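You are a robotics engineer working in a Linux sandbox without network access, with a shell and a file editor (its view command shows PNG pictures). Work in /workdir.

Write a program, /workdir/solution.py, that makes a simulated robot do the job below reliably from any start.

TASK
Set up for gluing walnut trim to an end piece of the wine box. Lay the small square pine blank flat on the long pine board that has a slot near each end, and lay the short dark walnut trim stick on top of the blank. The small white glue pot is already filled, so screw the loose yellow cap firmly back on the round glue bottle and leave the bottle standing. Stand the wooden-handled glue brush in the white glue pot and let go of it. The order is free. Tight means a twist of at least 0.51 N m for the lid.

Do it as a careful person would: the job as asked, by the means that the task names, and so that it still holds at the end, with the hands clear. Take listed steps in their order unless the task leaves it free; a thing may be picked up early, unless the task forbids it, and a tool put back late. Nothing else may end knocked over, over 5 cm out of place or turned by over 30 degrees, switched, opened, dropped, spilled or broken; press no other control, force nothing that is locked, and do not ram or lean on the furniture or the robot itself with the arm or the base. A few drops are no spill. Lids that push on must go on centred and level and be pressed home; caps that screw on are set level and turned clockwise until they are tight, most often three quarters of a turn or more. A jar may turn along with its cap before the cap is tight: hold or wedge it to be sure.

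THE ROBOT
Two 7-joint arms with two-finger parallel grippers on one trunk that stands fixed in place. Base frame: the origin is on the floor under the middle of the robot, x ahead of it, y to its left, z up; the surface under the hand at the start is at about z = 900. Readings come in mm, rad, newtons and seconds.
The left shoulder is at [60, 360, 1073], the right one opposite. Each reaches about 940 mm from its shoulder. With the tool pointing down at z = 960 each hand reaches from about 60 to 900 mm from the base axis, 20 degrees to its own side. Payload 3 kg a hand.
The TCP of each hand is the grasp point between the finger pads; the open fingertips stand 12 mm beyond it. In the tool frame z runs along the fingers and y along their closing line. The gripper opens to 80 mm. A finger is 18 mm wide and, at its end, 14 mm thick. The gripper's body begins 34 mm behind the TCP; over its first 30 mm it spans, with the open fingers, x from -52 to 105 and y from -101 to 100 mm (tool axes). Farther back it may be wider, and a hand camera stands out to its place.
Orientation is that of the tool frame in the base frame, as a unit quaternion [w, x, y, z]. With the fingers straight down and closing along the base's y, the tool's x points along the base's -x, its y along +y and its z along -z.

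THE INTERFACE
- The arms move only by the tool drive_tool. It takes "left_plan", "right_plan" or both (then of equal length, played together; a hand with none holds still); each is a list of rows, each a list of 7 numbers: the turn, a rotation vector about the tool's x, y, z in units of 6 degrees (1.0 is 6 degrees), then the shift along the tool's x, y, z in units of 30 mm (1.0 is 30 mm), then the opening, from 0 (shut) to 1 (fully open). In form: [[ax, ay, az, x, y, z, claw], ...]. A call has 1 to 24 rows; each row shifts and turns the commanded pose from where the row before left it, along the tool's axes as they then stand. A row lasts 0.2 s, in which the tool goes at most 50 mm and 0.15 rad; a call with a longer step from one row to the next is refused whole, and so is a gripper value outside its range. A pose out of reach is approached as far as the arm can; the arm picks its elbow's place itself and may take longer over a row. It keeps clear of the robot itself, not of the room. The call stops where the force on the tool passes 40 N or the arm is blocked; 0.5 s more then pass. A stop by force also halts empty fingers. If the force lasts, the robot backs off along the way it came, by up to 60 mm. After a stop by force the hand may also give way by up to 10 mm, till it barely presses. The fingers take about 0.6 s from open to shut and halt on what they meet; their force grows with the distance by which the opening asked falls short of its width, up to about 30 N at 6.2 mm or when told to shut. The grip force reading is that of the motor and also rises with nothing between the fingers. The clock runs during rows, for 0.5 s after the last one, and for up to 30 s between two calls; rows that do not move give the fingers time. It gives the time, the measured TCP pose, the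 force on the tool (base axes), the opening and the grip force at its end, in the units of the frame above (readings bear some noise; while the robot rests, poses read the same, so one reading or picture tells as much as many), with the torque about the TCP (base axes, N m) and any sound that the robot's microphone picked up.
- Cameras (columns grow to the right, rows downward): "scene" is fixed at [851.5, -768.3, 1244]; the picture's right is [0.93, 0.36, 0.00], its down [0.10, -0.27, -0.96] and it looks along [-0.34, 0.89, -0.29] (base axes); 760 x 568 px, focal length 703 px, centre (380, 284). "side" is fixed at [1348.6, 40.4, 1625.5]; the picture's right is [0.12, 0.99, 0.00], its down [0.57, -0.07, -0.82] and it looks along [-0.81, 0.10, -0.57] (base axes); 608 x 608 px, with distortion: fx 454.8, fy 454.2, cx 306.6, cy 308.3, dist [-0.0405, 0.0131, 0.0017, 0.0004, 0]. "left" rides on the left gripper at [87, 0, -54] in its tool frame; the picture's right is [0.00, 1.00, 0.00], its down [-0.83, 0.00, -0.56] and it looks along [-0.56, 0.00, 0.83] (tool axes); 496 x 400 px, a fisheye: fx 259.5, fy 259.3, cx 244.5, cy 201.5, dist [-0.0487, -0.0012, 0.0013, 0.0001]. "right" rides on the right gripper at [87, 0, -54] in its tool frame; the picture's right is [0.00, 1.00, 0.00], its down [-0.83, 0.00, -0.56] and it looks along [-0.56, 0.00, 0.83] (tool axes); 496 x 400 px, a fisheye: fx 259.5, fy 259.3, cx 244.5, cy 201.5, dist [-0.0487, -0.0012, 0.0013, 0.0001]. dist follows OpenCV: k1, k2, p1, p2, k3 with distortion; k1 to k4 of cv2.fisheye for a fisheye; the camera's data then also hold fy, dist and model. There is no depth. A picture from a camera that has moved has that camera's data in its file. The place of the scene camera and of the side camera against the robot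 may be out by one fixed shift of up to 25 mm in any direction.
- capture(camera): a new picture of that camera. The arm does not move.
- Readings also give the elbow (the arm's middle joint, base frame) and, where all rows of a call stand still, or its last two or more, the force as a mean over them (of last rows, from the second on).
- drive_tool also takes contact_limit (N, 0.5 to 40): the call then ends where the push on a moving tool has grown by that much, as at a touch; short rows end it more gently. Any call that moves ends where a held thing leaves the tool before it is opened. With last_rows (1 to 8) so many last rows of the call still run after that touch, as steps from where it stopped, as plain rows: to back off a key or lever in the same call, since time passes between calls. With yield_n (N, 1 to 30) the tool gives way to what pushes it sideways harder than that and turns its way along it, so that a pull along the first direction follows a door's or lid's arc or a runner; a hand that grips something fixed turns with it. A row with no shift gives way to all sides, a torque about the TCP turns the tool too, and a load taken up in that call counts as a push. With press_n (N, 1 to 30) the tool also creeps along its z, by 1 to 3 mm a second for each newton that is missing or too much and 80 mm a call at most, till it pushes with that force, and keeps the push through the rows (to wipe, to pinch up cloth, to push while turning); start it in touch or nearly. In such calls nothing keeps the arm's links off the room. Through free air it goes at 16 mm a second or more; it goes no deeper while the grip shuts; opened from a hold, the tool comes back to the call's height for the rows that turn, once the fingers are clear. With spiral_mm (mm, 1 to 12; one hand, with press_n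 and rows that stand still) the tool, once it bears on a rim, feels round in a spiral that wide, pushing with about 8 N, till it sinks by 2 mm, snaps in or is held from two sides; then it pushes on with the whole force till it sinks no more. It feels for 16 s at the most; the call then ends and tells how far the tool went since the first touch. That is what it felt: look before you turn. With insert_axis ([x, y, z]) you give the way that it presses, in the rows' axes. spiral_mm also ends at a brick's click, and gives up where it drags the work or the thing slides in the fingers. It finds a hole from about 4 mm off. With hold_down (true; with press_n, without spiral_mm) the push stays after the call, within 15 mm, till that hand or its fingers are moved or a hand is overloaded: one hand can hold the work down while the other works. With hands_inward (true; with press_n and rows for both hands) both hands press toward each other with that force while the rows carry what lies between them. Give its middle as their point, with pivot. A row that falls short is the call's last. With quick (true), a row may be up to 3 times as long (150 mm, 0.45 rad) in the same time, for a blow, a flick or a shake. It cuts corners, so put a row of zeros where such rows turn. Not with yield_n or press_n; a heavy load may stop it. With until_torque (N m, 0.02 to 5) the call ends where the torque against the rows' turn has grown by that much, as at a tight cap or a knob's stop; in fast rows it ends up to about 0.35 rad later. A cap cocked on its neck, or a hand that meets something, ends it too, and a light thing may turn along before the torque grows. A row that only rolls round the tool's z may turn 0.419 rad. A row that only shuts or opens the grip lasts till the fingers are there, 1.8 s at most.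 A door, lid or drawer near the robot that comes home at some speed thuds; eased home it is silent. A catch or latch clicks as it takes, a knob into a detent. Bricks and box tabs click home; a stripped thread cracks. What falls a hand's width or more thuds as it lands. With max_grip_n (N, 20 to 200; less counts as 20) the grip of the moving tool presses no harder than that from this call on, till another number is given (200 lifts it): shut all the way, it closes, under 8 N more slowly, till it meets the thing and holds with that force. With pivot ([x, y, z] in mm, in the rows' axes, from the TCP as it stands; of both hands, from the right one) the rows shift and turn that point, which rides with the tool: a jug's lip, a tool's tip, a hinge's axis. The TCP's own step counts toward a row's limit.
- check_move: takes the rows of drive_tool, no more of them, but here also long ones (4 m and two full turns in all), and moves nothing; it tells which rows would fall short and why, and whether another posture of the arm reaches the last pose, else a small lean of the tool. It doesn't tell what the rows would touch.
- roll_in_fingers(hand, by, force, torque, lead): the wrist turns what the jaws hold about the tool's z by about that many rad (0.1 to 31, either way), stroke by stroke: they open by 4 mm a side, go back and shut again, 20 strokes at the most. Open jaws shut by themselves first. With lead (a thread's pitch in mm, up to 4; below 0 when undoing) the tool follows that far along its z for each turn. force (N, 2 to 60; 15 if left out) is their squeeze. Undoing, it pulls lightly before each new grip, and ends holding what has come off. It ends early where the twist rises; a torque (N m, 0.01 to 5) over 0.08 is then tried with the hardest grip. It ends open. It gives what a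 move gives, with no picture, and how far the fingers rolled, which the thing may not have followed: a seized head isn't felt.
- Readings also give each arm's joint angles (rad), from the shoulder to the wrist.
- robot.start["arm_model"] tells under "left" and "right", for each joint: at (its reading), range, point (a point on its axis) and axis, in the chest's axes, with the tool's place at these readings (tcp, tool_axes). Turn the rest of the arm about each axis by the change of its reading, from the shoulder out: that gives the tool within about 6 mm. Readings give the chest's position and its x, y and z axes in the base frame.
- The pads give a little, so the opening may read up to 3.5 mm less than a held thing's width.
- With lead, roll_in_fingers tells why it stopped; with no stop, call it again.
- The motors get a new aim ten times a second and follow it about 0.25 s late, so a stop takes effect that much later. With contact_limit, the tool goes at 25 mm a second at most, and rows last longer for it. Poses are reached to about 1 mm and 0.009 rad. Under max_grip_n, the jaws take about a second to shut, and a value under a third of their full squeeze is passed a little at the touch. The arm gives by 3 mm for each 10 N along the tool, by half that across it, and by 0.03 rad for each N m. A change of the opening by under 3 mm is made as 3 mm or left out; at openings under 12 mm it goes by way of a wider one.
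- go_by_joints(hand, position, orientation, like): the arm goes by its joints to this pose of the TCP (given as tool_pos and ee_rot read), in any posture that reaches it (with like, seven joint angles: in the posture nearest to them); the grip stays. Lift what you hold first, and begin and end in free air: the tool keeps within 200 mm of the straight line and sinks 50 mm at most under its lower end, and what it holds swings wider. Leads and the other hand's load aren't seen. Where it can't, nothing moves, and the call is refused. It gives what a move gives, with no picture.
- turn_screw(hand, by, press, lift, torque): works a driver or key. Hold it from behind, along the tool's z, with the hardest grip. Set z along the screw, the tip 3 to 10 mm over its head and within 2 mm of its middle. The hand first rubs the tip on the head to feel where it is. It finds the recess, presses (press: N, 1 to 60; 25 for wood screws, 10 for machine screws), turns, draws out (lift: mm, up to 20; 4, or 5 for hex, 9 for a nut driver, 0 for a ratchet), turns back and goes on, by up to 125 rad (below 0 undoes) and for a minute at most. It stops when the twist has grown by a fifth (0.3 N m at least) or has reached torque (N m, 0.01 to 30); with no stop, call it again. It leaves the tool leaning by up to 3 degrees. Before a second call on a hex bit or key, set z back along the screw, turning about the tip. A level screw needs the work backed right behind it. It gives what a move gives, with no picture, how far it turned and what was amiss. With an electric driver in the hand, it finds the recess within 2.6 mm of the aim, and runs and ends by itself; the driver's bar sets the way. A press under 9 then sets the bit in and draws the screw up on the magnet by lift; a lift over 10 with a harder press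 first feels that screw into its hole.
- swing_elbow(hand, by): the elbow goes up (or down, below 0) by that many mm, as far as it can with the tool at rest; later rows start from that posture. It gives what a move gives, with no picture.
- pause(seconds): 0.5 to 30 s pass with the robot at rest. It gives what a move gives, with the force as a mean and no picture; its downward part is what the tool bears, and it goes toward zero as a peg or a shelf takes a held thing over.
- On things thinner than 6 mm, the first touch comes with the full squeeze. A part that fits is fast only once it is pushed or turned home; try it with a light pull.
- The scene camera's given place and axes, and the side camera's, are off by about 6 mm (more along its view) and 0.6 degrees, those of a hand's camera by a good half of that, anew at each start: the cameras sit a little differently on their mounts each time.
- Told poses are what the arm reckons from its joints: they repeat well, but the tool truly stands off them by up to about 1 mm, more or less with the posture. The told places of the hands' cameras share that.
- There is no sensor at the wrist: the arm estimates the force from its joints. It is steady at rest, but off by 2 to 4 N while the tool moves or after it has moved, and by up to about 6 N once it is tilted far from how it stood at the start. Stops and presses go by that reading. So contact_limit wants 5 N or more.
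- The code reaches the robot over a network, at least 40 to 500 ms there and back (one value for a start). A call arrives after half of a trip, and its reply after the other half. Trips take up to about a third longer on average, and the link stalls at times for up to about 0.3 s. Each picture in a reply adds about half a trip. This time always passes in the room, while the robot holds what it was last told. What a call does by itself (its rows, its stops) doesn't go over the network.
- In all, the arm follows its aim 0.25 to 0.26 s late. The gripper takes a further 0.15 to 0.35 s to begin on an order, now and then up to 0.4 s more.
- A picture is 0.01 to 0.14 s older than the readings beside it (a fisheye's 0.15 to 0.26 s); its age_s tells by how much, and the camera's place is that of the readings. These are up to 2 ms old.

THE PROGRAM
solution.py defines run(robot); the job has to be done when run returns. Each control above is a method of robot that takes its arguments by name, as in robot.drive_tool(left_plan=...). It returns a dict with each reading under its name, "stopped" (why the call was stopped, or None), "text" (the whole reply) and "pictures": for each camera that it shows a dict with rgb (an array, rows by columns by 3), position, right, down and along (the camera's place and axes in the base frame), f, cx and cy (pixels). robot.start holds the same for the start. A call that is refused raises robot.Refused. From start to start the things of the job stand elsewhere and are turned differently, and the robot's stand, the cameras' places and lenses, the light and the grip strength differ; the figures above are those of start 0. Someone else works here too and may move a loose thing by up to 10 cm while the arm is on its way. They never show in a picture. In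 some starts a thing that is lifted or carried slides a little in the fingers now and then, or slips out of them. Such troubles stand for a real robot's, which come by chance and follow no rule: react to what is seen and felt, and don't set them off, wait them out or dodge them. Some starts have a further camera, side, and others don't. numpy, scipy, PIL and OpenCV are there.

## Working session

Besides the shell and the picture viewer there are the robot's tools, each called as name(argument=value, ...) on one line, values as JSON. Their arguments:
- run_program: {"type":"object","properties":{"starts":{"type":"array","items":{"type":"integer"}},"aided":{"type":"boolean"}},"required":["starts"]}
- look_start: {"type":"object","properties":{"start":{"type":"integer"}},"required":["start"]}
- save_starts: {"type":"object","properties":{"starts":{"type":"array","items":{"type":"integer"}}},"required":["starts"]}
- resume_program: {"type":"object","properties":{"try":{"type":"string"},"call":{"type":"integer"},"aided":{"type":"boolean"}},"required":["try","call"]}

Start 0 reads:
t: 0.0
left_tool_pos: [560.6, 372.5, 1212.0]
left_ee_rot: [0.0, 0.0, 1.0, 0.0]
left_ft_force: [0.0, 0.0, 0.0]
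left_moment: [0.0, 0.0, 0.0]
left_width: 80.1
left_grasp_force: 0.0
left_joint angles: [-0.08, -0.194, 0.049, 1.923, 0.01, 1.41, -0.033]
left_elbow: [81.0, 357.9, 1399.1]
right_tool_pos: [567.9, -162.3, 1220.7]
right_ee_rot: [0.0, 0.0, 1.0, 0.0]
right_ft_force: [0.0, 0.0, 0.0]
right_moment: [0.0, 0.0, 0.0]
right_width: 80.1
right_grasp_force: 0.0
right_joint angles: [0.279, -0.052, 0.089, 1.745, 0.005, 1.447, 0.368]
right_elbow: [121.0, -335.0, 1393.0]
chest position: [-0.0, -0.0, 1073.2]
chest axes: [[1.0, -0.0002, 0.0], [0.0002, 1.0, 0.0], [0.0, 0.0, 1.0]]
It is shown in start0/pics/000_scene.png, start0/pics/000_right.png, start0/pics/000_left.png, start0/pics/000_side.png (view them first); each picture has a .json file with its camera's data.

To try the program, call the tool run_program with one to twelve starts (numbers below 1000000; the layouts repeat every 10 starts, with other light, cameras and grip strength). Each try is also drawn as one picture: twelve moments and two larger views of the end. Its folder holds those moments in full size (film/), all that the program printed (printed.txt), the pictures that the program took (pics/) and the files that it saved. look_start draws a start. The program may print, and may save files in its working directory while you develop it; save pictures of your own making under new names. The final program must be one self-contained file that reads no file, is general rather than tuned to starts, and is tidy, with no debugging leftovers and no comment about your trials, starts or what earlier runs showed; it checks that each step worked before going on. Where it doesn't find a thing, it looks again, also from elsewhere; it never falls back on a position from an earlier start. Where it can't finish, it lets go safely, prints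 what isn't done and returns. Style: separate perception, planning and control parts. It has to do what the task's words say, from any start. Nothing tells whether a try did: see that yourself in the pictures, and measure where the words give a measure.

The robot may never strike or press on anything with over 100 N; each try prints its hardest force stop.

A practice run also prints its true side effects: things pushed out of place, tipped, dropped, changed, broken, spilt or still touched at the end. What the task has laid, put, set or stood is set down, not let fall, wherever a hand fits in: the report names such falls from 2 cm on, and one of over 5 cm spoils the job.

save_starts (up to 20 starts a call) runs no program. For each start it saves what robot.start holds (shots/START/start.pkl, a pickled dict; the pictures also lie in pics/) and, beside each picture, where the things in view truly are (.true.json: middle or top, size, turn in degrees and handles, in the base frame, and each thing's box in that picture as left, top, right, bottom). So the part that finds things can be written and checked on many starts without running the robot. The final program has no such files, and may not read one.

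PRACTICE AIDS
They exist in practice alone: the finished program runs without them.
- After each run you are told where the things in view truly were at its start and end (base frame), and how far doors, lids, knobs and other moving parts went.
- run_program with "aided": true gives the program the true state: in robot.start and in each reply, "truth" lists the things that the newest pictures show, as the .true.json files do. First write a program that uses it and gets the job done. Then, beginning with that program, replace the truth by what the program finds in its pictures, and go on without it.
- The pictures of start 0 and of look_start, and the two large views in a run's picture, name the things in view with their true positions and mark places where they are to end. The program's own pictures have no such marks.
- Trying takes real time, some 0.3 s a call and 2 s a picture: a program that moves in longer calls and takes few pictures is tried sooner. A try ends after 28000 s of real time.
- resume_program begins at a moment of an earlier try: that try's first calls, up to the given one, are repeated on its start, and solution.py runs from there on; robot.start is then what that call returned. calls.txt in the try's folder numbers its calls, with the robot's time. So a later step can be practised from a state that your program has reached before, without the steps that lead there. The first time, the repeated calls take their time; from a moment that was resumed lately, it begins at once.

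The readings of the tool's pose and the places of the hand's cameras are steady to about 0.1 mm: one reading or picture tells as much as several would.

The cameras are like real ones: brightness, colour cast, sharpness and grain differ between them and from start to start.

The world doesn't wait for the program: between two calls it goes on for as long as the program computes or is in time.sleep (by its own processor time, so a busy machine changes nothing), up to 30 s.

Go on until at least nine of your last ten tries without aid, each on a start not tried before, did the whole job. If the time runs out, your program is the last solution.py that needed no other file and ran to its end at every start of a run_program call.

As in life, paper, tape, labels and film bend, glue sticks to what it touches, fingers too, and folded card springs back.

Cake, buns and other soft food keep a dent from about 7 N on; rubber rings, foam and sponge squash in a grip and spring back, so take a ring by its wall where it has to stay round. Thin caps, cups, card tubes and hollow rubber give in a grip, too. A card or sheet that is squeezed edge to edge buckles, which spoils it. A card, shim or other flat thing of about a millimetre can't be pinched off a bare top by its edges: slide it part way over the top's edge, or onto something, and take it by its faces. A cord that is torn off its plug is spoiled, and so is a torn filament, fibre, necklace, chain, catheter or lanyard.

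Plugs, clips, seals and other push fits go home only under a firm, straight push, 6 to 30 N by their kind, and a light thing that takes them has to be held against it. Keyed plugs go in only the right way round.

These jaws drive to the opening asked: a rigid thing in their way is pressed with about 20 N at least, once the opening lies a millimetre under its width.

```bash
cd /workdir; ls -laR . | head -60; cat start0/pics/*.json; python3 -c "import numpy, scipy, cv2, PIL; print(numpy.__version__, scipy.__version__, cv2.__version__, PIL.__version__)"; nproc; free -g; pip list 2>/dev/null
```

```text
.:
total 16
drwxr-xr-x  4 agent agent 4096 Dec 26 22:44 .
drwxr-xr-x 22 root  root  4096 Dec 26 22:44 ..
drwxr-xr-x  2 agent agent 4096 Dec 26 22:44 pics
drwxr-xr-x  3 agent agent 4096 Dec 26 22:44 start0

./pics:
total 8
drwxr-xr-x 2 agent agent 4096 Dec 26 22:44 .
drwxr-xr-x 4 agent agent 4096 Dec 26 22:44 ..

./start0:
total 12
drwxr-xr-x 3 agent agent 4096 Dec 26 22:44 .
drwxr-xr-x 4 agent agent 4096 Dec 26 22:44 ..
drwxr-xr-x 2 agent agent 4096 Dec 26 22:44 pics

./start0/pics:
total 1828
drwxr-xr-x 2 agent agent   4096 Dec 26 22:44 .
drwxr-xr-x 3 agent agent   4096 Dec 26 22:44 ..
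-rw-r--r-- 1 agent agent    270 Jan  1  1970 000_left.json
-rw-r--r-- 1 agent agent 296750 Jan  1  1970 000_left.png
-rw-r--r-- 1 agent agent    270 Jan  1  1970 000_right.json
-rw-r--r-- 1 agent agent 289394 Jan  1  1970 000_right.png
-rw-r--r-- 1 agent agent    196 Jan  1  1970 000_scene.json
-rw-r--r-- 1 agent agent 674927 Jan  1  1970 000_scene.png
-rw-r--r-- 1 agent agent    273 Jan  1  1970 000_side.json
-rw-r--r-- 1 agent agent 579012 Jan  1  1970 000_side.png
{"position": [473.8, 372.0, 1265.0], "right": [0.0008, 1.0, 0.0008], "down": [0.8269, -0.0011, 0.5623], "along": [0.5623, 0.0001, -0.8269], "f": 259.5, "cx": 244.5, "cy": 201.5, "fy": 259.3, "dist": [-0.0487, -0.0012, 0.0013, 0.0001], "model": "fisheye", "age_s": 0.188}{"position": [481.2, -162.6, 1274.3], "right": [0.0008, 1.0, 0.001], "down": [0.8269, -0.0012, 0.5624], "along": [0.5624, 0.0003, -0.8269], "f": 259.5, "cx": 244.5, "cy": 201.5, "fy": 259.3, "dist": [-0.0487, -0.0012, 0.0013, 0.0001], "model": "fisheye", "age_s": 0.226}{"position": [851.5, -768.3, 1244.0], "right": [0.9337, 0.3581, 0.0], "down": [0.1048, -0.2733, -0.9562], "along": [-0.3424, 0.8928, -0.2927], "f": 702.8, "cx": 380.0, "cy": 284.0, "age_s": 0.048}{"position": [1348.6, 40.4, 1625.5], "right": [0.1165, 0.9932, 0.0], "down": [0.5692, -0.0668, -0.8195], "along": [-0.8139, 0.0955, -0.5731], "f": 454.8, "cx": 306.6, "cy": 308.3, "fy": 454.2, "dist": [-0.0405, 0.0131, 0.0017, 0.0004, 0], "model": "radial", "age_s": 0.021}2.3.5 1.16.1 4.12.0 12.3.0
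2
               total        used        free      shared  buff/cache   available
Mem:               3           0           3           0           0           3
Swap:              0           0           0
```

View /workdir/start0/pics/000_scene.png

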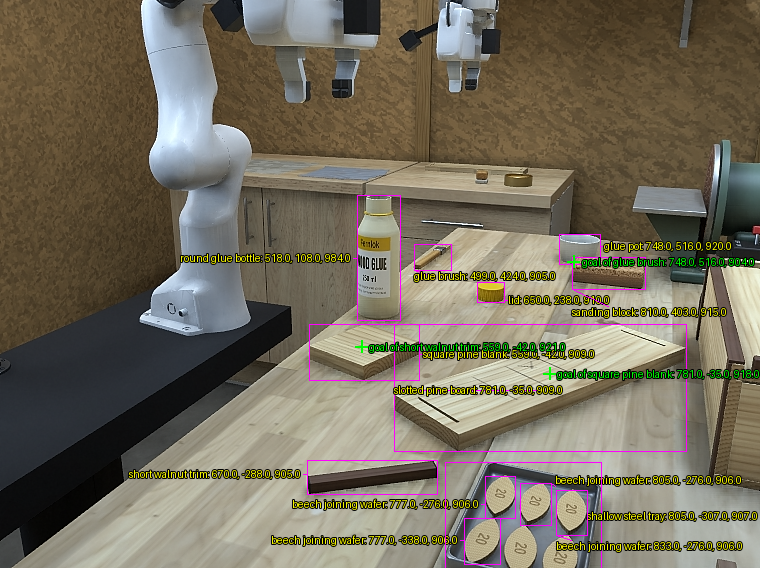

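View /workdir/start0/pics/000_side.png

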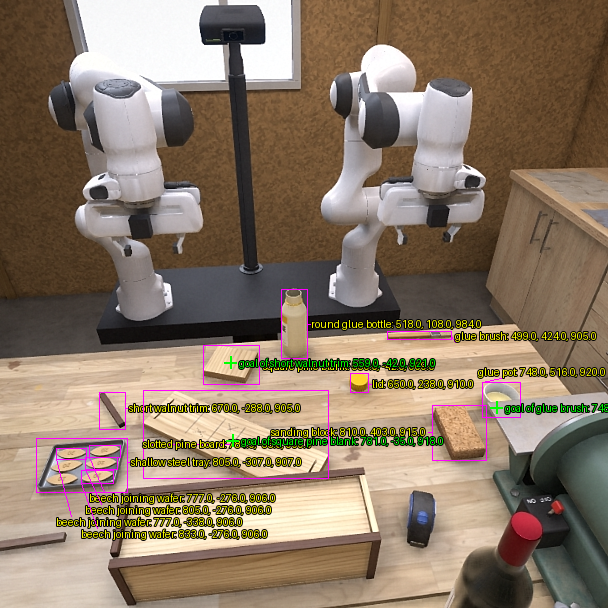

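View /workdir/start0/pics/000_left.png

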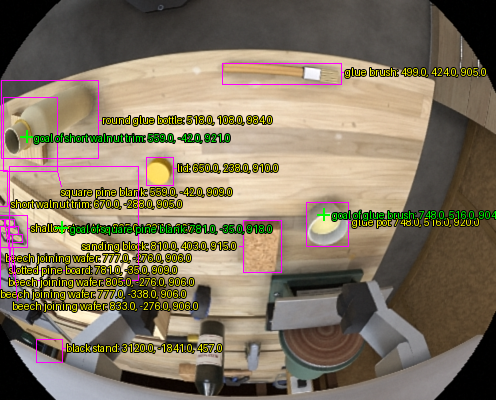

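View /workdir/start0/pics/000_right.png

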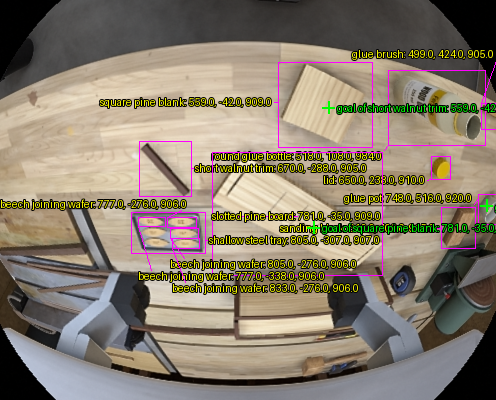

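save_starts(starts=[0,1,2,3,4,5,6,7,8,9,10,11,12,13,14,15,16,17,18,19])

```text
shots/0: start.pkl, pics/000_scene.true.json, pics/000_right.true.json, pics/000_left.true.json, pics/000_side.true.json
shots/1: start.pkl, pics/000_scene.true.json, pics/000_right.true.json, pics/000_left.true.json, pics/000_side.true.json
shots/2: start.pkl, pics/000_scene.true.json, pics/000_right.true.json, pics/000_left.true.json, pics/000_side.true.json
shots/3: start.pkl, pics/000_scene.true.json, pics/000_right.true.json, pics/000_left.true.json, pics/000_side.true.json
shots/4: start.pkl, pics/000_scene.true.json, pics/000_right.true.json, pics/000_left.true.json, pics/000_side.true.json
shots/5: start.pkl, pics/000_scene.true.json, pics/000_right.true.json, pics/000_left.true.json, pics/000_side.true.json
shots/6: start.pkl, pics/000_scene.true.json, pics/000_right.true.json, pics/000_left.true.json, pics/000_side.true.json
shots/7: start.pkl, pics/000_scene.true.json, pics/000_right.true.json, pics/000_left.true.json, pics/000_side.true.json
shots/8: start.pkl, pics/000_scene.true.json, pics/000_right.true.json, pics/000_left.true.json, pics/000_side.true.json
shots/9: start.pkl, pics/000_scene.true.json, pics/000_right.true.json, pics/000_left.true.json, pics/000_side.true.json
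shots/10: start.pkl, pics/000_scene.true.json, pics/000_right.true.json, pics/000_left.true.json, pics/000_side.true.json
shots/11: start.pkl, pics/000_scene.true.json, pics/000_right.true.json, pics/000_left.true.json, pics/000_side.true.json
shots/12: start.pkl, pics/000_scene.true.json, pics/000_right.true.json, pics/000_left.true.json, pics/000_side.true.json
shots/13: start.pkl, pics/000_scene.true.json, pics/000_right.true.json, pics/000_left.true.json, pics/000_side.true.json
shots/14: start.pkl, pics/000_scene.true.json, pics/000_right.true.json, pics/000_left.true.json, pics/000_side.true.json
shots/15: start.pkl, pics/000_scene.true.json, pics/000_right.true.json, pics/000_left.true.json, pics/000_side.true.json
shots/16: start.pkl, pics/000_scene.true.json, pics/000_right.true.json, pics/000_left.true.json, pics/000_side.true.json
shots/17: start.pkl, pics/000_scene.true.json, pics/000_right.true.json, pics/000_left.true.json, pics/000_side.true.json
shots/18: start.pkl, pics/000_scene.true.json, pics/000_right.true.json, pics/000_left.true.json, pics/000_side.true.json
shots/19: start.pkl, pics/000_scene.true.json, pics/000_right.true.json, pics/000_left.true.json, pics/000_side.true.json
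```

```bash
cd /workdir; ls shots/0 shots/0/pics; cat shots/0/pics/000_side.true.json; echo; python3 -c "
import pickle
s=pickle.load(open('shots/0/start.pkl','rb'))
for k,v in s.items():
    if k=='pictures':
        for c,p in v.items(): print(c,{a:(b if a!='rgb' else b.shape) for a,b in p.items()})
    else: print(k,':',v)
"
```

```text
shots/0:
pics
start.pkl

shots/0/pics:
000_left.json
000_left.png
000_left.true.json
000_right.json
000_right.png
000_right.true.json
000_scene.json
000_scene.png
000_scene.true.json
000_side.json
000_side.png
000_side.true.json
{"time_s": 0.0, "things": [{"name": "square pine blank", "centre": [559.0, -42.0, 909.0], "size": [90.0, 100.0, 18.0], "yaw": -20.0, "tilt": 0, "foot_top_z": [900.0, 918.0], "box": [203, 345, 259, 384]}, {"name": "pine board face", "top": [781.0, -35.0, 918.0], "size": [300.0, 96.0], "yaw": 57.0}, {"name": "short walnut trim", "centre": [670.0, -288.0, 905.0], "size": [110.0, 12.0, 10.0], "yaw": 34.0, "tilt": 0, "foot_top_z": [900.0, 910.0], "box": [99, 392, 125, 429]}, {"name": "round glue bottle", "centre": [518.0, 108.0, 984.0], "size": [58.0, 58.0, 168.0], "yaw": -6.0, "tilt": 0, "foot_top_z": [900.0, 1068.0], "box": [281, 289, 307, 358]}, {"name": "glue brush", "centre": [499.0, 424.0, 905.0], "size": [160.0, 19.0, 11.0], "yaw": 88.0, "tilt": 0, "foot_top_z": [900.0, 911.0], "box": [387, 331, 451, 339]}, {"name": "glue pot", "top": [748.0, 516.0, 904.0], "size": [42.0, 42.0], "yaw": 82.0}, {"name": "black stand", "centre": [3120.0, -1841.0, 457.0], "size": [311.0, 460.0, 913.0], "yaw": -90.0, "tilt": 0, "foot_top_z": [0.0, 913.0]}, {"name": "lid", "centre": [650.0, 238.0, 910.0], "size": [40.0, 40.0, 20.0], "yaw": -90.0, "tilt": 0, "foot_top_z": [900.0, 920.0], "box": [350, 373, 368, 392]}, {"name": "glue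 pot", "centre": [748.0, 516.0, 920.0], "size": [72.0, 70.0, 40.0], "yaw": 82.0, "tilt": 0, "foot_top_z": [900.0, 940.0], "box": [482, 382, 520, 417]}, {"name": "sanding block", "centre": [810.0, 403.0, 915.0], "size": [110.0, 62.0, 30.0], "yaw": 0.0, "tilt": 0, "foot_top_z": [900.0, 930.0], "box": [432, 405, 486, 460]}, {"name": "beech joining wafer", "centre": [777.0, -276.0, 906.0], "size": [56.0, 23.0, 4.0], "yaw": -87.0, "tilt": 0, "foot_top_z": [904.0, 908.0], "box": [89, 445, 120, 457]}, {"name": "slotted pine board", "centre": [781.0, -35.0, 909.0], "size": [360.0, 100.0, 18.0], "yaw": 57.0, "tilt": 0, "foot_top_z": [900.0, 918.0], "box": [143, 390, 328, 478]}, {"name": "beech joining wafer", "centre": [805.0, -276.0, 906.0], "size": [56.0, 23.0, 4.0], "yaw": -92.0, "tilt": 0, "foot_top_z": [904.0, 908.0], "box": [85, 457, 117, 469]}, {"name": "beech joining wafer", "centre": [777.0, -338.0, 906.0], "size": [56.0, 23.0, 4.0], "yaw": -94.0, "tilt": 0, "foot_top_z": [904.0, 908.0], "box": [56, 448, 86, 459]}, {"name": "shallow steel tray", "centre": [805.0, -307.0, 907.0], "size": [135.0, 95.0, 14.0], "yaw": -90.0, "tilt": 0, "foot_top_z": [900.0, 914.0], "box": [36, 438, 127, 492]}, {"name": "beech joining wafer", "centre": [833.0, -276.0, 906.0], "size": [56.0, 23.0, 4.0], "yaw": -86.0, "tilt": 0, "foot_top_z": [904.0, 908.0], "box": [81, 470, 113, 483]}]}
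stopped : None
text : t: 0.0
left_tool_pos: [560.6, 372.5, 1212.0]
left_ee_rot: [0.0, 0.0, 1.0, 0.0]
left_ft_force: [0.0, 0.0, 0.0]
left_moment: [0.0, 0.0, 0.0]
left_width: 80.1
left_grasp_force: 0.0
left_joint angles: [-0.08, -0.194, 0.049, 1.923, 0.01, 1.41, -0.033]
left_elbow: [81.0, 357.9, 1399.1]
right_tool_pos: [567.9, -162.3, 1220.7]
right_ee_rot: [0.0, 0.0, 1.0, 0.0]
right_ft_force: [0.0, 0.0, 0.0]
right_moment: [0.0, 0.0, 0.0]
right_width: 80.1
right_grasp_force: 0.0
right_joint angles: [0.279, -0.052, 0.089, 1.745, 0.005, 1.447, 0.368]
right_elbow: [121.0, -335.0, 1393.0]
chest position: [-0.0, -0.0, 1073.2]
chest axes: [[1.0, -0.0002, 0.0], [0.0002, 1.0, 0.0], [0.0, 0.0, 1.0]]
t : 0.0
left_tool_pos : [560.6, 372.5, 1212.0]
left_ee_rot : [0.0, 0.0, 1.0, 0.0]
left_ft_force : [0.0, 0.0, 0.0]
left_moment : [0.0, 0.0, 0.0]
left_width : 80.1
left_grasp_force : 0.0
left_joint angles : [-0.08, -0.194, 0.049, 1.923, 0.01, 1.41, -0.033]
left_elbow : [81.0, 357.9, 1399.1]
right_tool_pos : [567.9, -162.3, 1220.7]
right_ee_rot : [0.0, 0.0, 1.0, 0.0]
right_ft_force : [0.0, 0.0, 0.0]
right_moment : [0.0, 0.0, 0.0]
right_width : 80.1
right_grasp_force : 0.0
right_joint angles : [0.279, -0.052, 0.089, 1.745, 0.005, 1.447, 0.368]
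right_elbow : [121.0, -335.0, 1393.0]
chest position : [-0.0, -0.0, 1073.2]
chest axes : [[1.0, -0.0002, 0.0], [0.0002, 1.0, 0.0], [0.0, 0.0, 1.0]]
scene {'position': array([ 851.5, -768.3, 1244. ]), 'right': array([0.9337, 0.3581, 0.    ]), 'down': array([ 0.1048, -0.2733, -0.9562]), 'along': array([-0.3424,  0.8928, -0.2927]), 'f': 702.8, 'cx': 380.0, 'cy': 284.0, 'age_s': 0.048, 'rgb': (568, 760, 3)}
right {'position': array([ 481.2, -162.6, 1274.3]), 'right': array([8.e-04, 1.e+00, 1.e-03]), 'down': array([ 0.8269, -0.0012,  0.5624]), 'along': array([ 5.624e-01,  3.000e-04, -8.269e-01]), 'f': 259.5, 'cx': 244.5, 'cy': 201.5, 'fy': 259.3, 'dist': array([-0.0487, -0.0012,  0.0013,  0.0001]), 'model': 'fisheye', 'age_s': 0.226, 'rgb': (400, 496, 3)}
left {'position': array([ 473.8,  372. , 1265. ]), 'right': array([8.e-04, 1.e+00, 8.e-04]), 'down': array([ 0.8269, -0.0011,  0.5623]), 'along': array([ 5.623e-01,  1.000e-04, -8.269e-01]), 'f': 259.5, 'cx': 244.5, 'cy': 201.5, 'fy': 259.3, 'dist': array([-0.0487, -0.0012,  0.0013,  0.0001]), 'model': 'fisheye', 'age_s': 0.188, 'rgb': (400, 496, 3)}
side {'position': array([1348.6,   40.4, 1625.5]), 'right': array([0.1165, 0.9932, 0.    ]), 'down': array([ 0.5692, -0.0668, -0.8195]), 'along': array([-0.8139,  0.0955, -0.5731]), 'f': 454.8, 'cx': 306.6, 'cy': 308.3, 'fy': 454.2, 'dist': array([-0.0405,  0.0131,  0.0017,  0.0004,  0.    ]), 'model': 'radial', 'age_s': 0.021, 'rgb': (608, 608, 3)}
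arm_model : {'left': {'at': [-0.08029, -0.19303, 0.04974, 1.92405, 0.0096, 1.4104, -0.03368], 'range': [[-2.86234, 2.86234], [-1.72788, 1.72788], [-2.86234, 2.86234], [0.10472, 3.03687], [-2.86234, 2.86234], [-0.57596, 3.12414], [-3.64774, 2.07694]], 'point': [[60.0, 360.0, 0.0], [60.0, 360.0, 0.0], [-0.4, 355.1, 310.1], [80.5, 357.5, 325.9], [472.6, 369.7, 346.0], [472.6, 369.7, 346.0], [560.5, 372.6, 239.0]], 'axis': [[0.0, 0.0, -1.0], [-0.0802, 0.9968, 0.0], [0.1912, 0.0154, -0.9814], [-0.0316, 0.9995, 0.0095], [-0.9866, -0.0327, 0.1597], [-0.0331, 0.9995, 0.0], [0.0001, 0.0, 1.0]], 'slides': [False, False, False, False, False, False, False], 'tcp': [560.5, 372.6, 139.0], 'tool_axes': [[-1.0, 0.0006, 0.0001], [0.0006, 1.0, 0.0], [-0.0001, 0.0, -1.0]]}, 'right': {'at': [0.27838, -0.05236, 0.08954, 1.7462, 0.00506, 1.44775, 0.36774], 'range': [[-2.86234, 2.86234], [-1.72788, 1.72788], [-2.86234, 2.86234], [0.10472, 3.03687], [-2.86234, 2.86234], [-0.57596, 3.12414], [-3.64774, 2.07694]], 'point': [[60.0, -360.0, 0.0], [60.0, -360.0, 0.0], [44.1, -364.6, 315.6], [120.9, -334.9, 319.9], [485.9, -194.1, 354.6], [485.9, -194.1, 354.6], [568.1, -162.5, 247.6]], 'axis': [[0.0, 0.0, 1.0], [-0.2748, 0.9615, 0.0], [-0.0504, -0.0144, 0.9986], [-0.3596, 0.9331, -0.0047], [0.9263, 0.3563, -0.1229], [-0.359, 0.9333, 0.0003], [-0.0002, 0.0003, -1.0]], 'slides': [False, False, False, False, False, False, False], 'tcp': [568.0, -162.4, 147.6], 'tool_axes': [[-1.0, 0.0005, 0.0002], [0.0005, 1.0, 0.0003], [-0.0002, 0.0003, -1.0]]}}
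```

```bash
cd /workdir; cat > lst.py <<'E'
import json,glob,pickle,sys
for s in range(20):
    T={}
    for f in glob.glob(f'shots/{s}/pics/*.true.json'):
        for t in json.load(open(f))['things']:
            if 'centre' in t: T[(t['name'],tuple(t['centre']))]=t
    st=pickle.load(open(f'shots/{s}/start.pkl','rb'))
    print('---',s,list(st['pictures']),st['left_tool_pos'],st['right_tool_pos'],st['chest position'],st['pictures']['scene']['position'],st['pictures']['scene']['rgb'].shape,st['pictures']['left']['rgb'].shape,st['pictures']['left']['f'])
    if s<11:
      for k,t in sorted(T.items()):
        if 'wafer' in k[0]: continue
        print('  ',t['name'],t['centre'],t['size'],t['yaw'],t['tilt'],t['foot_top_z'])
E
python3 lst.py
```

```text
--- 0 ['scene', 'right', 'left', 'side'] [560.6, 372.5, 1212.0] [567.9, -162.3, 1220.7] [-0.0, -0.0, 1073.2] [ 851.5 -768.3 1244. ] (568, 760, 3) (400, 496, 3) 259.5
   black stand [3120.0, -1841.0, 457.0] [311.0, 460.0, 913.0] -90.0 0 [0.0, 913.0]
   glue brush [499.0, 424.0, 905.0] [160.0, 19.0, 11.0] 88.0 0 [900.0, 911.0]
   glue pot [748.0, 516.0, 920.0] [72.0, 70.0, 40.0] 82.0 0 [900.0, 940.0]
   lid [650.0, 238.0, 910.0] [40.0, 40.0, 20.0] -90.0 0 [900.0, 920.0]
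   round glue bottle [518.0, 108.0, 984.0] [58.0, 58.0, 168.0] -6.0 0 [900.0, 1068.0]
   sanding block [810.0, 403.0, 915.0] [110.0, 62.0, 30.0] 0.0 0 [900.0, 930.0]
   shallow steel tray [805.0, -307.0, 907.0] [135.0, 95.0, 14.0] -90.0 0 [900.0, 914.0]
   short walnut trim [670.0, -288.0, 905.0] [110.0, 12.0, 10.0] 34.0 0 [900.0, 910.0]
   slotted pine board [781.0, -35.0, 909.0] [360.0, 100.0, 18.0] 57.0 0 [900.0, 918.0]
   square pine blank [559.0, -42.0, 909.0] [90.0, 100.0, 18.0] -20.0 0 [900.0, 918.0]
--- 1 ['scene', 'right', 'left', 'side'] [551.7, 182.1, 1239.4] [553.4, -376.6, 1304.8] [-0.0, -0.1, 1073.0] [ 446.4 -880.6 1431.4] (568, 760, 3) (400, 496, 3) 259.5
   black stand [2870.0, -2191.0, 457.0] [311.0, 460.0, 913.0] -90.0 0 [0.0, 913.0]
   glue brush [346.0, 291.0, 905.0] [160.0, 19.0, 11.0] 89.0 0 [900.0, 911.0]
   glue pot [778.0, 21.0, 920.0] [72.0, 70.0, 40.0] -145.0 0 [900.0, 940.0]
   lid [400.0, -22.0, 910.0] [40.0, 40.0, 20.0] -90.0 0 [900.0, 920.0]
   pine wine box [745.0, -350.0, 956.0] [360.0, 116.0, 113.0] -90.0 0 [900.0, 1013.0]
   round glue bottle [449.0, 71.0, 984.0] [58.0, 58.0, 168.0] -163.0 0 [900.0, 1068.0]Traceback (most recent call last):
  File "/workdir/lst.py", line 12, in <module>
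    print('  ',t['name'],t['centre'],t['size'],t['yaw'],t['tilt'],t['foot_top_z'])
                                     ~^^^^^^^^
KeyError: 'size'
```

```bash
cd /workdir; cat > mont.py <<'E'
import pickle,sys,numpy as np,cv2
for cam,n in (('scene',3),('side',3),('left',3),('right',3)):
    ims=[]
    for s in range(10):
        st=pickle.load(open(f'shots/{s}/start.pkl','rb'))
        if cam in st['pictures']:
            im=st['pictures'][cam]['rgb'][:,:,::-1].copy()
            im=cv2.resize(im,{'scene':(640,480),'side':(560,560)}.get(cam,(496,400)))
            cv2.putText(im,str(s),(10,30),0,1,(0,255,0),2)
            ims.append(im)
    while len(ims)%n: ims.append(ims[0]*0)
    cv2.imwrite(f'/tmp/m_{cam}.png',np.vstack([np.hstack(ims[i:i+n]) for i in range(0,len(ims),n)]))
E
python3 mont.py
```

```text
(no output)
```

```bash
cd /workdir; sed -i "s/print('  ',t\['name'\].*/print('  ',t['name'],t['centre'],t.get('size'),t.get('yaw'),t.get('tilt'),{k:v for k,v in t.items() if k not in ('name','centre','size','yaw','tilt','foot_top_z','box')})/" lst.py; python3 lst.py
```

```text
--- 0 ['scene', 'right', 'left', 'side'] [560.6, 372.5, 1212.0] [567.9, -162.3, 1220.7] [-0.0, -0.0, 1073.2] [ 851.5 -768.3 1244. ] (568, 760, 3) (400, 496, 3) 259.5
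   black stand [3120.0, -1841.0, 457.0] [311.0, 460.0, 913.0] -90.0 0 {}
   glue brush [499.0, 424.0, 905.0] [160.0, 19.0, 11.0] 88.0 0 {}
   glue pot [748.0, 516.0, 920.0] [72.0, 70.0, 40.0] 82.0 0 {}
   lid [650.0, 238.0, 910.0] [40.0, 40.0, 20.0] -90.0 0 {}
   round glue bottle [518.0, 108.0, 984.0] [58.0, 58.0, 168.0] -6.0 0 {}
   sanding block [810.0, 403.0, 915.0] [110.0, 62.0, 30.0] 0.0 0 {}
   shallow steel tray [805.0, -307.0, 907.0] [135.0, 95.0, 14.0] -90.0 0 {}
   short walnut trim [670.0, -288.0, 905.0] [110.0, 12.0, 10.0] 34.0 0 {}
   slotted pine board [781.0, -35.0, 909.0] [360.0, 100.0, 18.0] 57.0 0 {}
   square pine blank [559.0, -42.0, 909.0] [90.0, 100.0, 18.0] -20.0 0 {}
--- 1 ['scene', 'right', 'left', 'side'] [551.7, 182.1, 1239.4] [553.4, -376.6, 1304.8] [-0.0, -0.1, 1073.0] [ 446.4 -880.6 1431.4] (568, 760, 3) (400, 496, 3) 259.5
   black stand [2870.0, -2191.0, 457.0] [311.0, 460.0, 913.0] -90.0 0 {}
   glue brush [346.0, 291.0, 905.0] [160.0, 19.0, 11.0] 89.0 0 {}
   glue pot [778.0, 21.0, 920.0] [72.0, 70.0, 40.0] -145.0 0 {}
   lid [400.0, -22.0, 910.0] [40.0, 40.0, 20.0] -90.0 0 {}
   pine wine box [745.0, -350.0, 956.0] [360.0, 116.0, 113.0] -90.0 0 {}
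   round glue bottle [449.0, 71.0, 984.0] [58.0, 58.0, 168.0] -163.0 0 {}
   sander switch [775.0, 107.0, 988.0] None None None {'handles': [[775.0, 109.0, 992.0]], 'moves': 'turns', 'axis': [1.0, 0.0, 0.0], 'pivot': [775.0, 100.0, 970.0], 'now': -22.0, 'shut_open': [-22.0, 22.0]}
   sanding block [560.0, 143.0, 915.0] [110.0, 62.0, 30.0] 0.0 0 {}
   sanding disc [703.0, 190.0, 1025.0] None None None {'moves': 'turns', 'axis': [-1.0, 0.0, 0.0], 'pivot': [704.0, 190.0, 1025.0], 'now': 0.0, 'shut_open': [0.0, 360.0]}
   short walnut trim [403.0, -412.0, 905.0] [110.0, 12.0, 10.0] 87.0 0 {}
   sliding box lid [745.0, -363.0, 1000.0] None None None {'handles': [[745.0, -526.0, 1011.0]], 'moves': 'slides', 'axis': [0.0, -1.0, 0.0], 'now': 0.0, 'shut_open': [0.0, 330.0]}
   slotted pine board [480.0, -312.0, 909.0] [360.0, 100.0, 18.0] -90.0 0 {}
   square pine blank [281.0, -214.0, 909.0] [90.0, 100.0, 18.0] -7.0 0 {}
--- 2 ['scene', 'right', 'left', 'side'] [368.8, 411.9, 1280.2] [479.9, 70.0, 1277.5] [0.0, 0.1, 1073.1] [1192.5  623.8 1394.7] (568, 760, 3) (400, 496, 3) 259.5
   glue brush [86.0, 817.0, 905.0] [160.0, 19.0, 11.0] 113.0 0 {}
   round glue bottle [124.0, 584.0, 984.0] [58.0, 58.0, 168.0] -134.0 0 {}
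   short walnut trim [437.0, 334.0, 905.0] [110.0, 12.0, 10.0] -59.0 0 {}
   slotted pine board [501.0, 622.0, 909.0] [360.0, 100.0, 18.0] 155.0 0 {}
   square pine blank [314.0, 429.0, 909.0] [90.0, 100.0, 18.0] 45.0 0 {}
--- 3 ['scene', 'right', 'left', 'side'] [510.1, 342.8, 1205.5] [523.6, -72.0, 1288.8] [-0.2, 0.0, 1072.9] [  594.8 -1031.3  1346.7] (568, 760, 3) (400, 496, 3) 259.5
   glue brush [707.0, 435.0, 905.0] [160.0, 19.0, 11.0] -10.0 0 {}
   glue pot [836.0, 331.0, 920.0] [72.0, 70.0, 40.0] 149.0 0 {}
   lid [700.0, 300.0, 910.0] [40.0, 40.0, 20.0] -90.0 0 {}
   round glue bottle [566.0, 95.0, 984.0] [58.0, 58.0, 168.0] -54.0 0 {}
   short walnut trim [604.0, -165.0, 905.0] [110.0, 12.0, 10.0] 72.0 0 {}
   square pine blank [600.0, -40.0, 909.0] [90.0, 100.0, 18.0] 2.0 0 {}
--- 4 ['scene', 'right', 'left', 'side'] [545.5, 395.8, 1203.0] [551.1, -105.2, 1240.6] [0.1, 0.0, 1072.9] [  34.5 -634.9 1321.6] (568, 760, 3) (400, 496, 3) 259.5
   glue brush [492.0, 334.0, 905.0] [160.0, 19.0, 11.0] -107.0 0 {}
   glue pot [753.0, 210.0, 920.0] [72.0, 70.0, 40.0] -163.0 0 {}
   lid [600.0, 226.0, 910.0] [40.0, 40.0, 20.0] -90.0 0 {}
   round glue bottle [626.0, 336.0, 984.0] [58.0, 58.0, 168.0] 39.0 0 {}
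   sanding block [760.0, 391.0, 915.0] [110.0, 62.0, 30.0] 0.0 0 {}
   sanding disc [903.0, 540.0, 1025.0] None None None {'moves': 'turns', 'axis': [-1.0, 0.0, 0.0], 'pivot': [904.0, 540.0, 1025.0], 'now': 0.0, 'shut_open': [0.0, 360.0]}
   shallow steel tray [755.0, -319.0, 907.0] [135.0, 95.0, 14.0] -90.0 0 {}
   short walnut trim [474.0, -242.0, 905.0] [110.0, 12.0, 10.0] -148.0 0 {}
   slotted pine board [655.0, -40.0, 909.0] [360.0, 100.0, 18.0] -88.0 0 {}
   square pine blank [498.0, -54.0, 909.0] [90.0, 100.0, 18.0] -59.0 0 {}
--- 5 ['scene', 'right', 'left', 'side'] [492.4, 162.1, 1307.9] [604.3, -258.0, 1292.4] [-0.1, 0.1, 1073.0] [1470.9 -735.4 1429.5] (568, 760, 3) (400, 496, 3) 259.5
   glue brush [593.0, 302.0, 905.0] [160.0, 19.0, 11.0] 6.0 0 {}
   lid [650.0, 123.0, 910.0] [40.0, 40.0, 20.0] -90.0 0 {}
   round glue bottle [533.0, 49.0, 984.0] [58.0, 58.0, 168.0] 11.0 0 {}
   short walnut trim [526.0, -318.0, 905.0] [110.0, 12.0, 10.0] -70.0 0 {}
   slotted pine board [740.0, -134.0, 909.0] [360.0, 100.0, 18.0] 110.0 0 {}
   square pine blank [568.0, -99.0, 909.0] [90.0, 100.0, 18.0] 174.0 0 {}
--- 6 ['scene', 'right', 'left', 'side'] [439.9, 353.3, 1279.5] [485.1, 7.3, 1244.6] [-0.0, 0.1, 1073.1] [-170.4 1656.9 1520.9] (568, 760, 3) (400, 496, 3) 259.5
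   black stand [3120.0, -1791.0, 457.0] [311.0, 460.0, 913.0] -90.0 0 {}
   glue brush [658.0, 548.0, 905.0] [160.0, 19.0, 11.0] 87.0 0 {}
   lid [650.0, 302.0, 910.0] [40.0, 40.0, 20.0] -90.0 0 {}
   round glue bottle [574.0, 303.0, 984.0] [58.0, 58.0, 168.0] -99.0 0 {}
   short walnut trim [500.0, -111.0, 905.0] [110.0, 12.0, 10.0] -53.0 0 {}
   slotted pine board [739.0, 35.0, 909.0] [360.0, 100.0, 18.0] -90.0 0 {}
   square pine blank [525.0, 74.0, 909.0] [90.0, 100.0, 18.0] 58.0 0 {}
--- 7 ['scene', 'right', 'left', 'side'] [448.1, 282.7, 1268.7] [564.9, -79.5, 1199.8] [0.0, 0.0, 1073.0] [1096.1 -963.4 1312.5] (568, 760, 3) (400, 496, 3) 259.5
   glue brush [689.0, 435.0, 905.0] [160.0, 19.0, 11.0] 122.0 0 {}
   lid [650.0, 246.0, 910.0] [40.0, 40.0, 20.0] -90.0 0 {}
   round glue bottle [556.0, 124.0, 984.0] [58.0, 58.0, 168.0] -17.0 0 {}
   shallow steel tray [805.0, -299.0, 907.0] [135.0, 95.0, 14.0] -90.0 0 {}
   short walnut trim [522.0, -118.0, 905.0] [110.0, 12.0, 10.0] -167.0 0 {}
   slotted pine board [781.0, -9.0, 909.0] [360.0, 100.0, 18.0] 113.0 0 {}
   square pine blank [544.0, -4.0, 909.0] [90.0, 100.0, 18.0] -15.0 0 {}
--- 8 ['scene', 'right', 'left', 'side'] [549.4, 130.9, 1234.2] [578.2, -258.4, 1263.0] [-0.0, 0.0, 1073.0] [1345.8    9.3 1420.8] (568, 760, 3) (400, 496, 3) 259.5
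   glue brush [494.0, 113.0, 905.0] [160.0, 19.0, 11.0] 13.0 0 {}
   glue pot [570.0, 238.0, 920.0] [72.0, 70.0, 40.0] 14.0 0 {}
   lid [634.0, 110.0, 910.0] [40.0, 40.0, 20.0] -90.0 0 {}
   round glue bottle [601.0, -62.0, 984.0] [58.0, 58.0, 168.0] -69.0 0 {}
   sanding block [794.0, 275.0, 915.0] [110.0, 62.0, 30.0] 0.0 0 {}
   short walnut trim [601.0, -282.0, 905.0] [110.0, 12.0, 10.0] 120.0 0 {}
   slotted pine board [760.0, -157.0, 909.0] [360.0, 100.0, 18.0] 100.0 0 {}
   square pine blank [472.0, -192.0, 909.0] [90.0, 100.0, 18.0] 100.0 0 {}
--- 9 ['scene', 'right', 'left', 'side'] [576.9, 232.8, 1220.7] [602.5, -327.4, 1227.0] [0.0, -0.2, 1073.1] [  319.1 -1117.2  1395.3] (568, 760, 3) (400, 496, 3) 259.5
   glue brush [583.0, 371.0, 905.0] [160.0, 19.0, 11.0] -30.0 0 {}
   lid [650.0, 119.0, 910.0] [40.0, 40.0, 20.0] -90.0 0 {}
   round glue bottle [556.0, 52.0, 984.0] [58.0, 58.0, 168.0] 144.0 0 {}
   sanding block [810.0, 284.0, 915.0] [110.0, 62.0, 30.0] 0.0 0 {}
   shallow steel tray [805.0, -426.0, 907.0] [135.0, 95.0, 14.0] -90.0 0 {}
   short walnut trim [614.0, -311.0, 905.0] [110.0, 12.0, 10.0] -35.0 0 {}
   slotted pine board [730.0, -171.0, 909.0] [360.0, 100.0, 18.0] -90.0 0 {}
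   square pine blank [562.0, -133.0, 909.0] [90.0, 100.0, 18.0] -131.0 0 {}
--- 10 ['scene', 'right', 'left', 'side'] [561.0, 318.5, 1263.2] [540.6, -162.8, 1304.0] [-0.0, 0.0, 1073.0] [ 856.5 1307.  1420.2] (568, 760, 3) (400, 496, 3) 259.5
   black stand [3120.0, -1841.0, 457.0] [311.0, 460.0, 913.0] -90.0 0 {}
   glue brush [499.0, 424.0, 905.0] [160.0, 19.0, 11.0] 88.0 0 {}
   glue pot [748.0, 516.0, 920.0] [72.0, 70.0, 40.0] 82.0 0 {}
   lid [650.0, 238.0, 910.0] [40.0, 40.0, 20.0] -90.0 0 {}
   round glue bottle [518.0, 108.0, 984.0] [58.0, 58.0, 168.0] -6.0 0 {}
   sanding block [810.0, 403.0, 915.0] [110.0, 62.0, 30.0] 0.0 0 {}
   short walnut trim [670.0, -288.0, 905.0] [110.0, 12.0, 10.0] 34.0 0 {}
   square pine blank [559.0, -42.0, 909.0] [90.0, 100.0, 18.0] -20.0 0 {}
--- 11 ['scene', 'right', 'left', 'side'] [477.8, 83.8, 1303.3] [568.4, -320.7, 1290.1] [0.0, 0.2, 1072.8] [1354.2 -839.8 1324.7] (568, 760, 3) (400, 496, 3) 259.5
--- 12 ['scene', 'right', 'left', 'side'] [472.5, 513.9, 1219.4] [483.5, 38.1, 1232.5] [0.2, -0.0, 1072.9] [1159.8  179.3 1358.4] (568, 760, 3) (400, 496, 3) 259.5
--- 13 ['scene', 'right', 'left', 'side'] [496.7, 281.4, 1208.0] [575.7, -197.5, 1299.1] [-0.0, 0.0, 1073.0] [1250.1 -252.4 1441.7] (568, 760, 3) (400, 496, 3) 259.5
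--- 14 ['scene', 'right', 'left', 'side'] [461.5, 326.1, 1204.6] [597.5, -119.5, 1250.3] [0.1, 0.0, 1073.0] [1191.5 -438.7 1274.1] (568, 760, 3) (400, 496, 3) 259.5
--- 15 ['scene', 'right', 'left', 'side'] [479.5, 228.0, 1222.3] [597.1, -263.1, 1294.2] [0.0, -0.1, 1073.1] [1330.6 -188.5 1423.2] (568, 760, 3) (400, 496, 3) 259.5
--- 16 ['scene', 'right', 'left', 'side'] [434.9, 450.5, 1246.3] [555.9, -64.2, 1270.4] [-0.0, -0.0, 1072.8] [ 504.  1112.8 1259.7] (568, 760, 3) (400, 496, 3) 259.5
--- 17 ['scene', 'right', 'left', 'side'] [408.8, 341.9, 1287.0] [469.8, -119.3, 1238.6] [-0.2, -0.1, 1073.1] [1109.4 1272.7 1426.4] (568, 760, 3) (400, 496, 3) 259.5
--- 18 ['scene', 'right', 'left', 'side'] [532.9, 214.1, 1256.9] [454.6, -262.5, 1288.3] [0.1, -0.0, 1073.0] [  903.9 -1554.9  1546.5] (568, 760, 3) (400, 496, 3) 259.5
--- 19 ['scene', 'right', 'left', 'side'] [592.3, 222.0, 1307.6] [535.7, -213.8, 1207.2] [-0.0, 0.1, 1073.1] [1139.3  684.2 1281.3] (568, 760, 3) (400, 496, 3) 259.5
```

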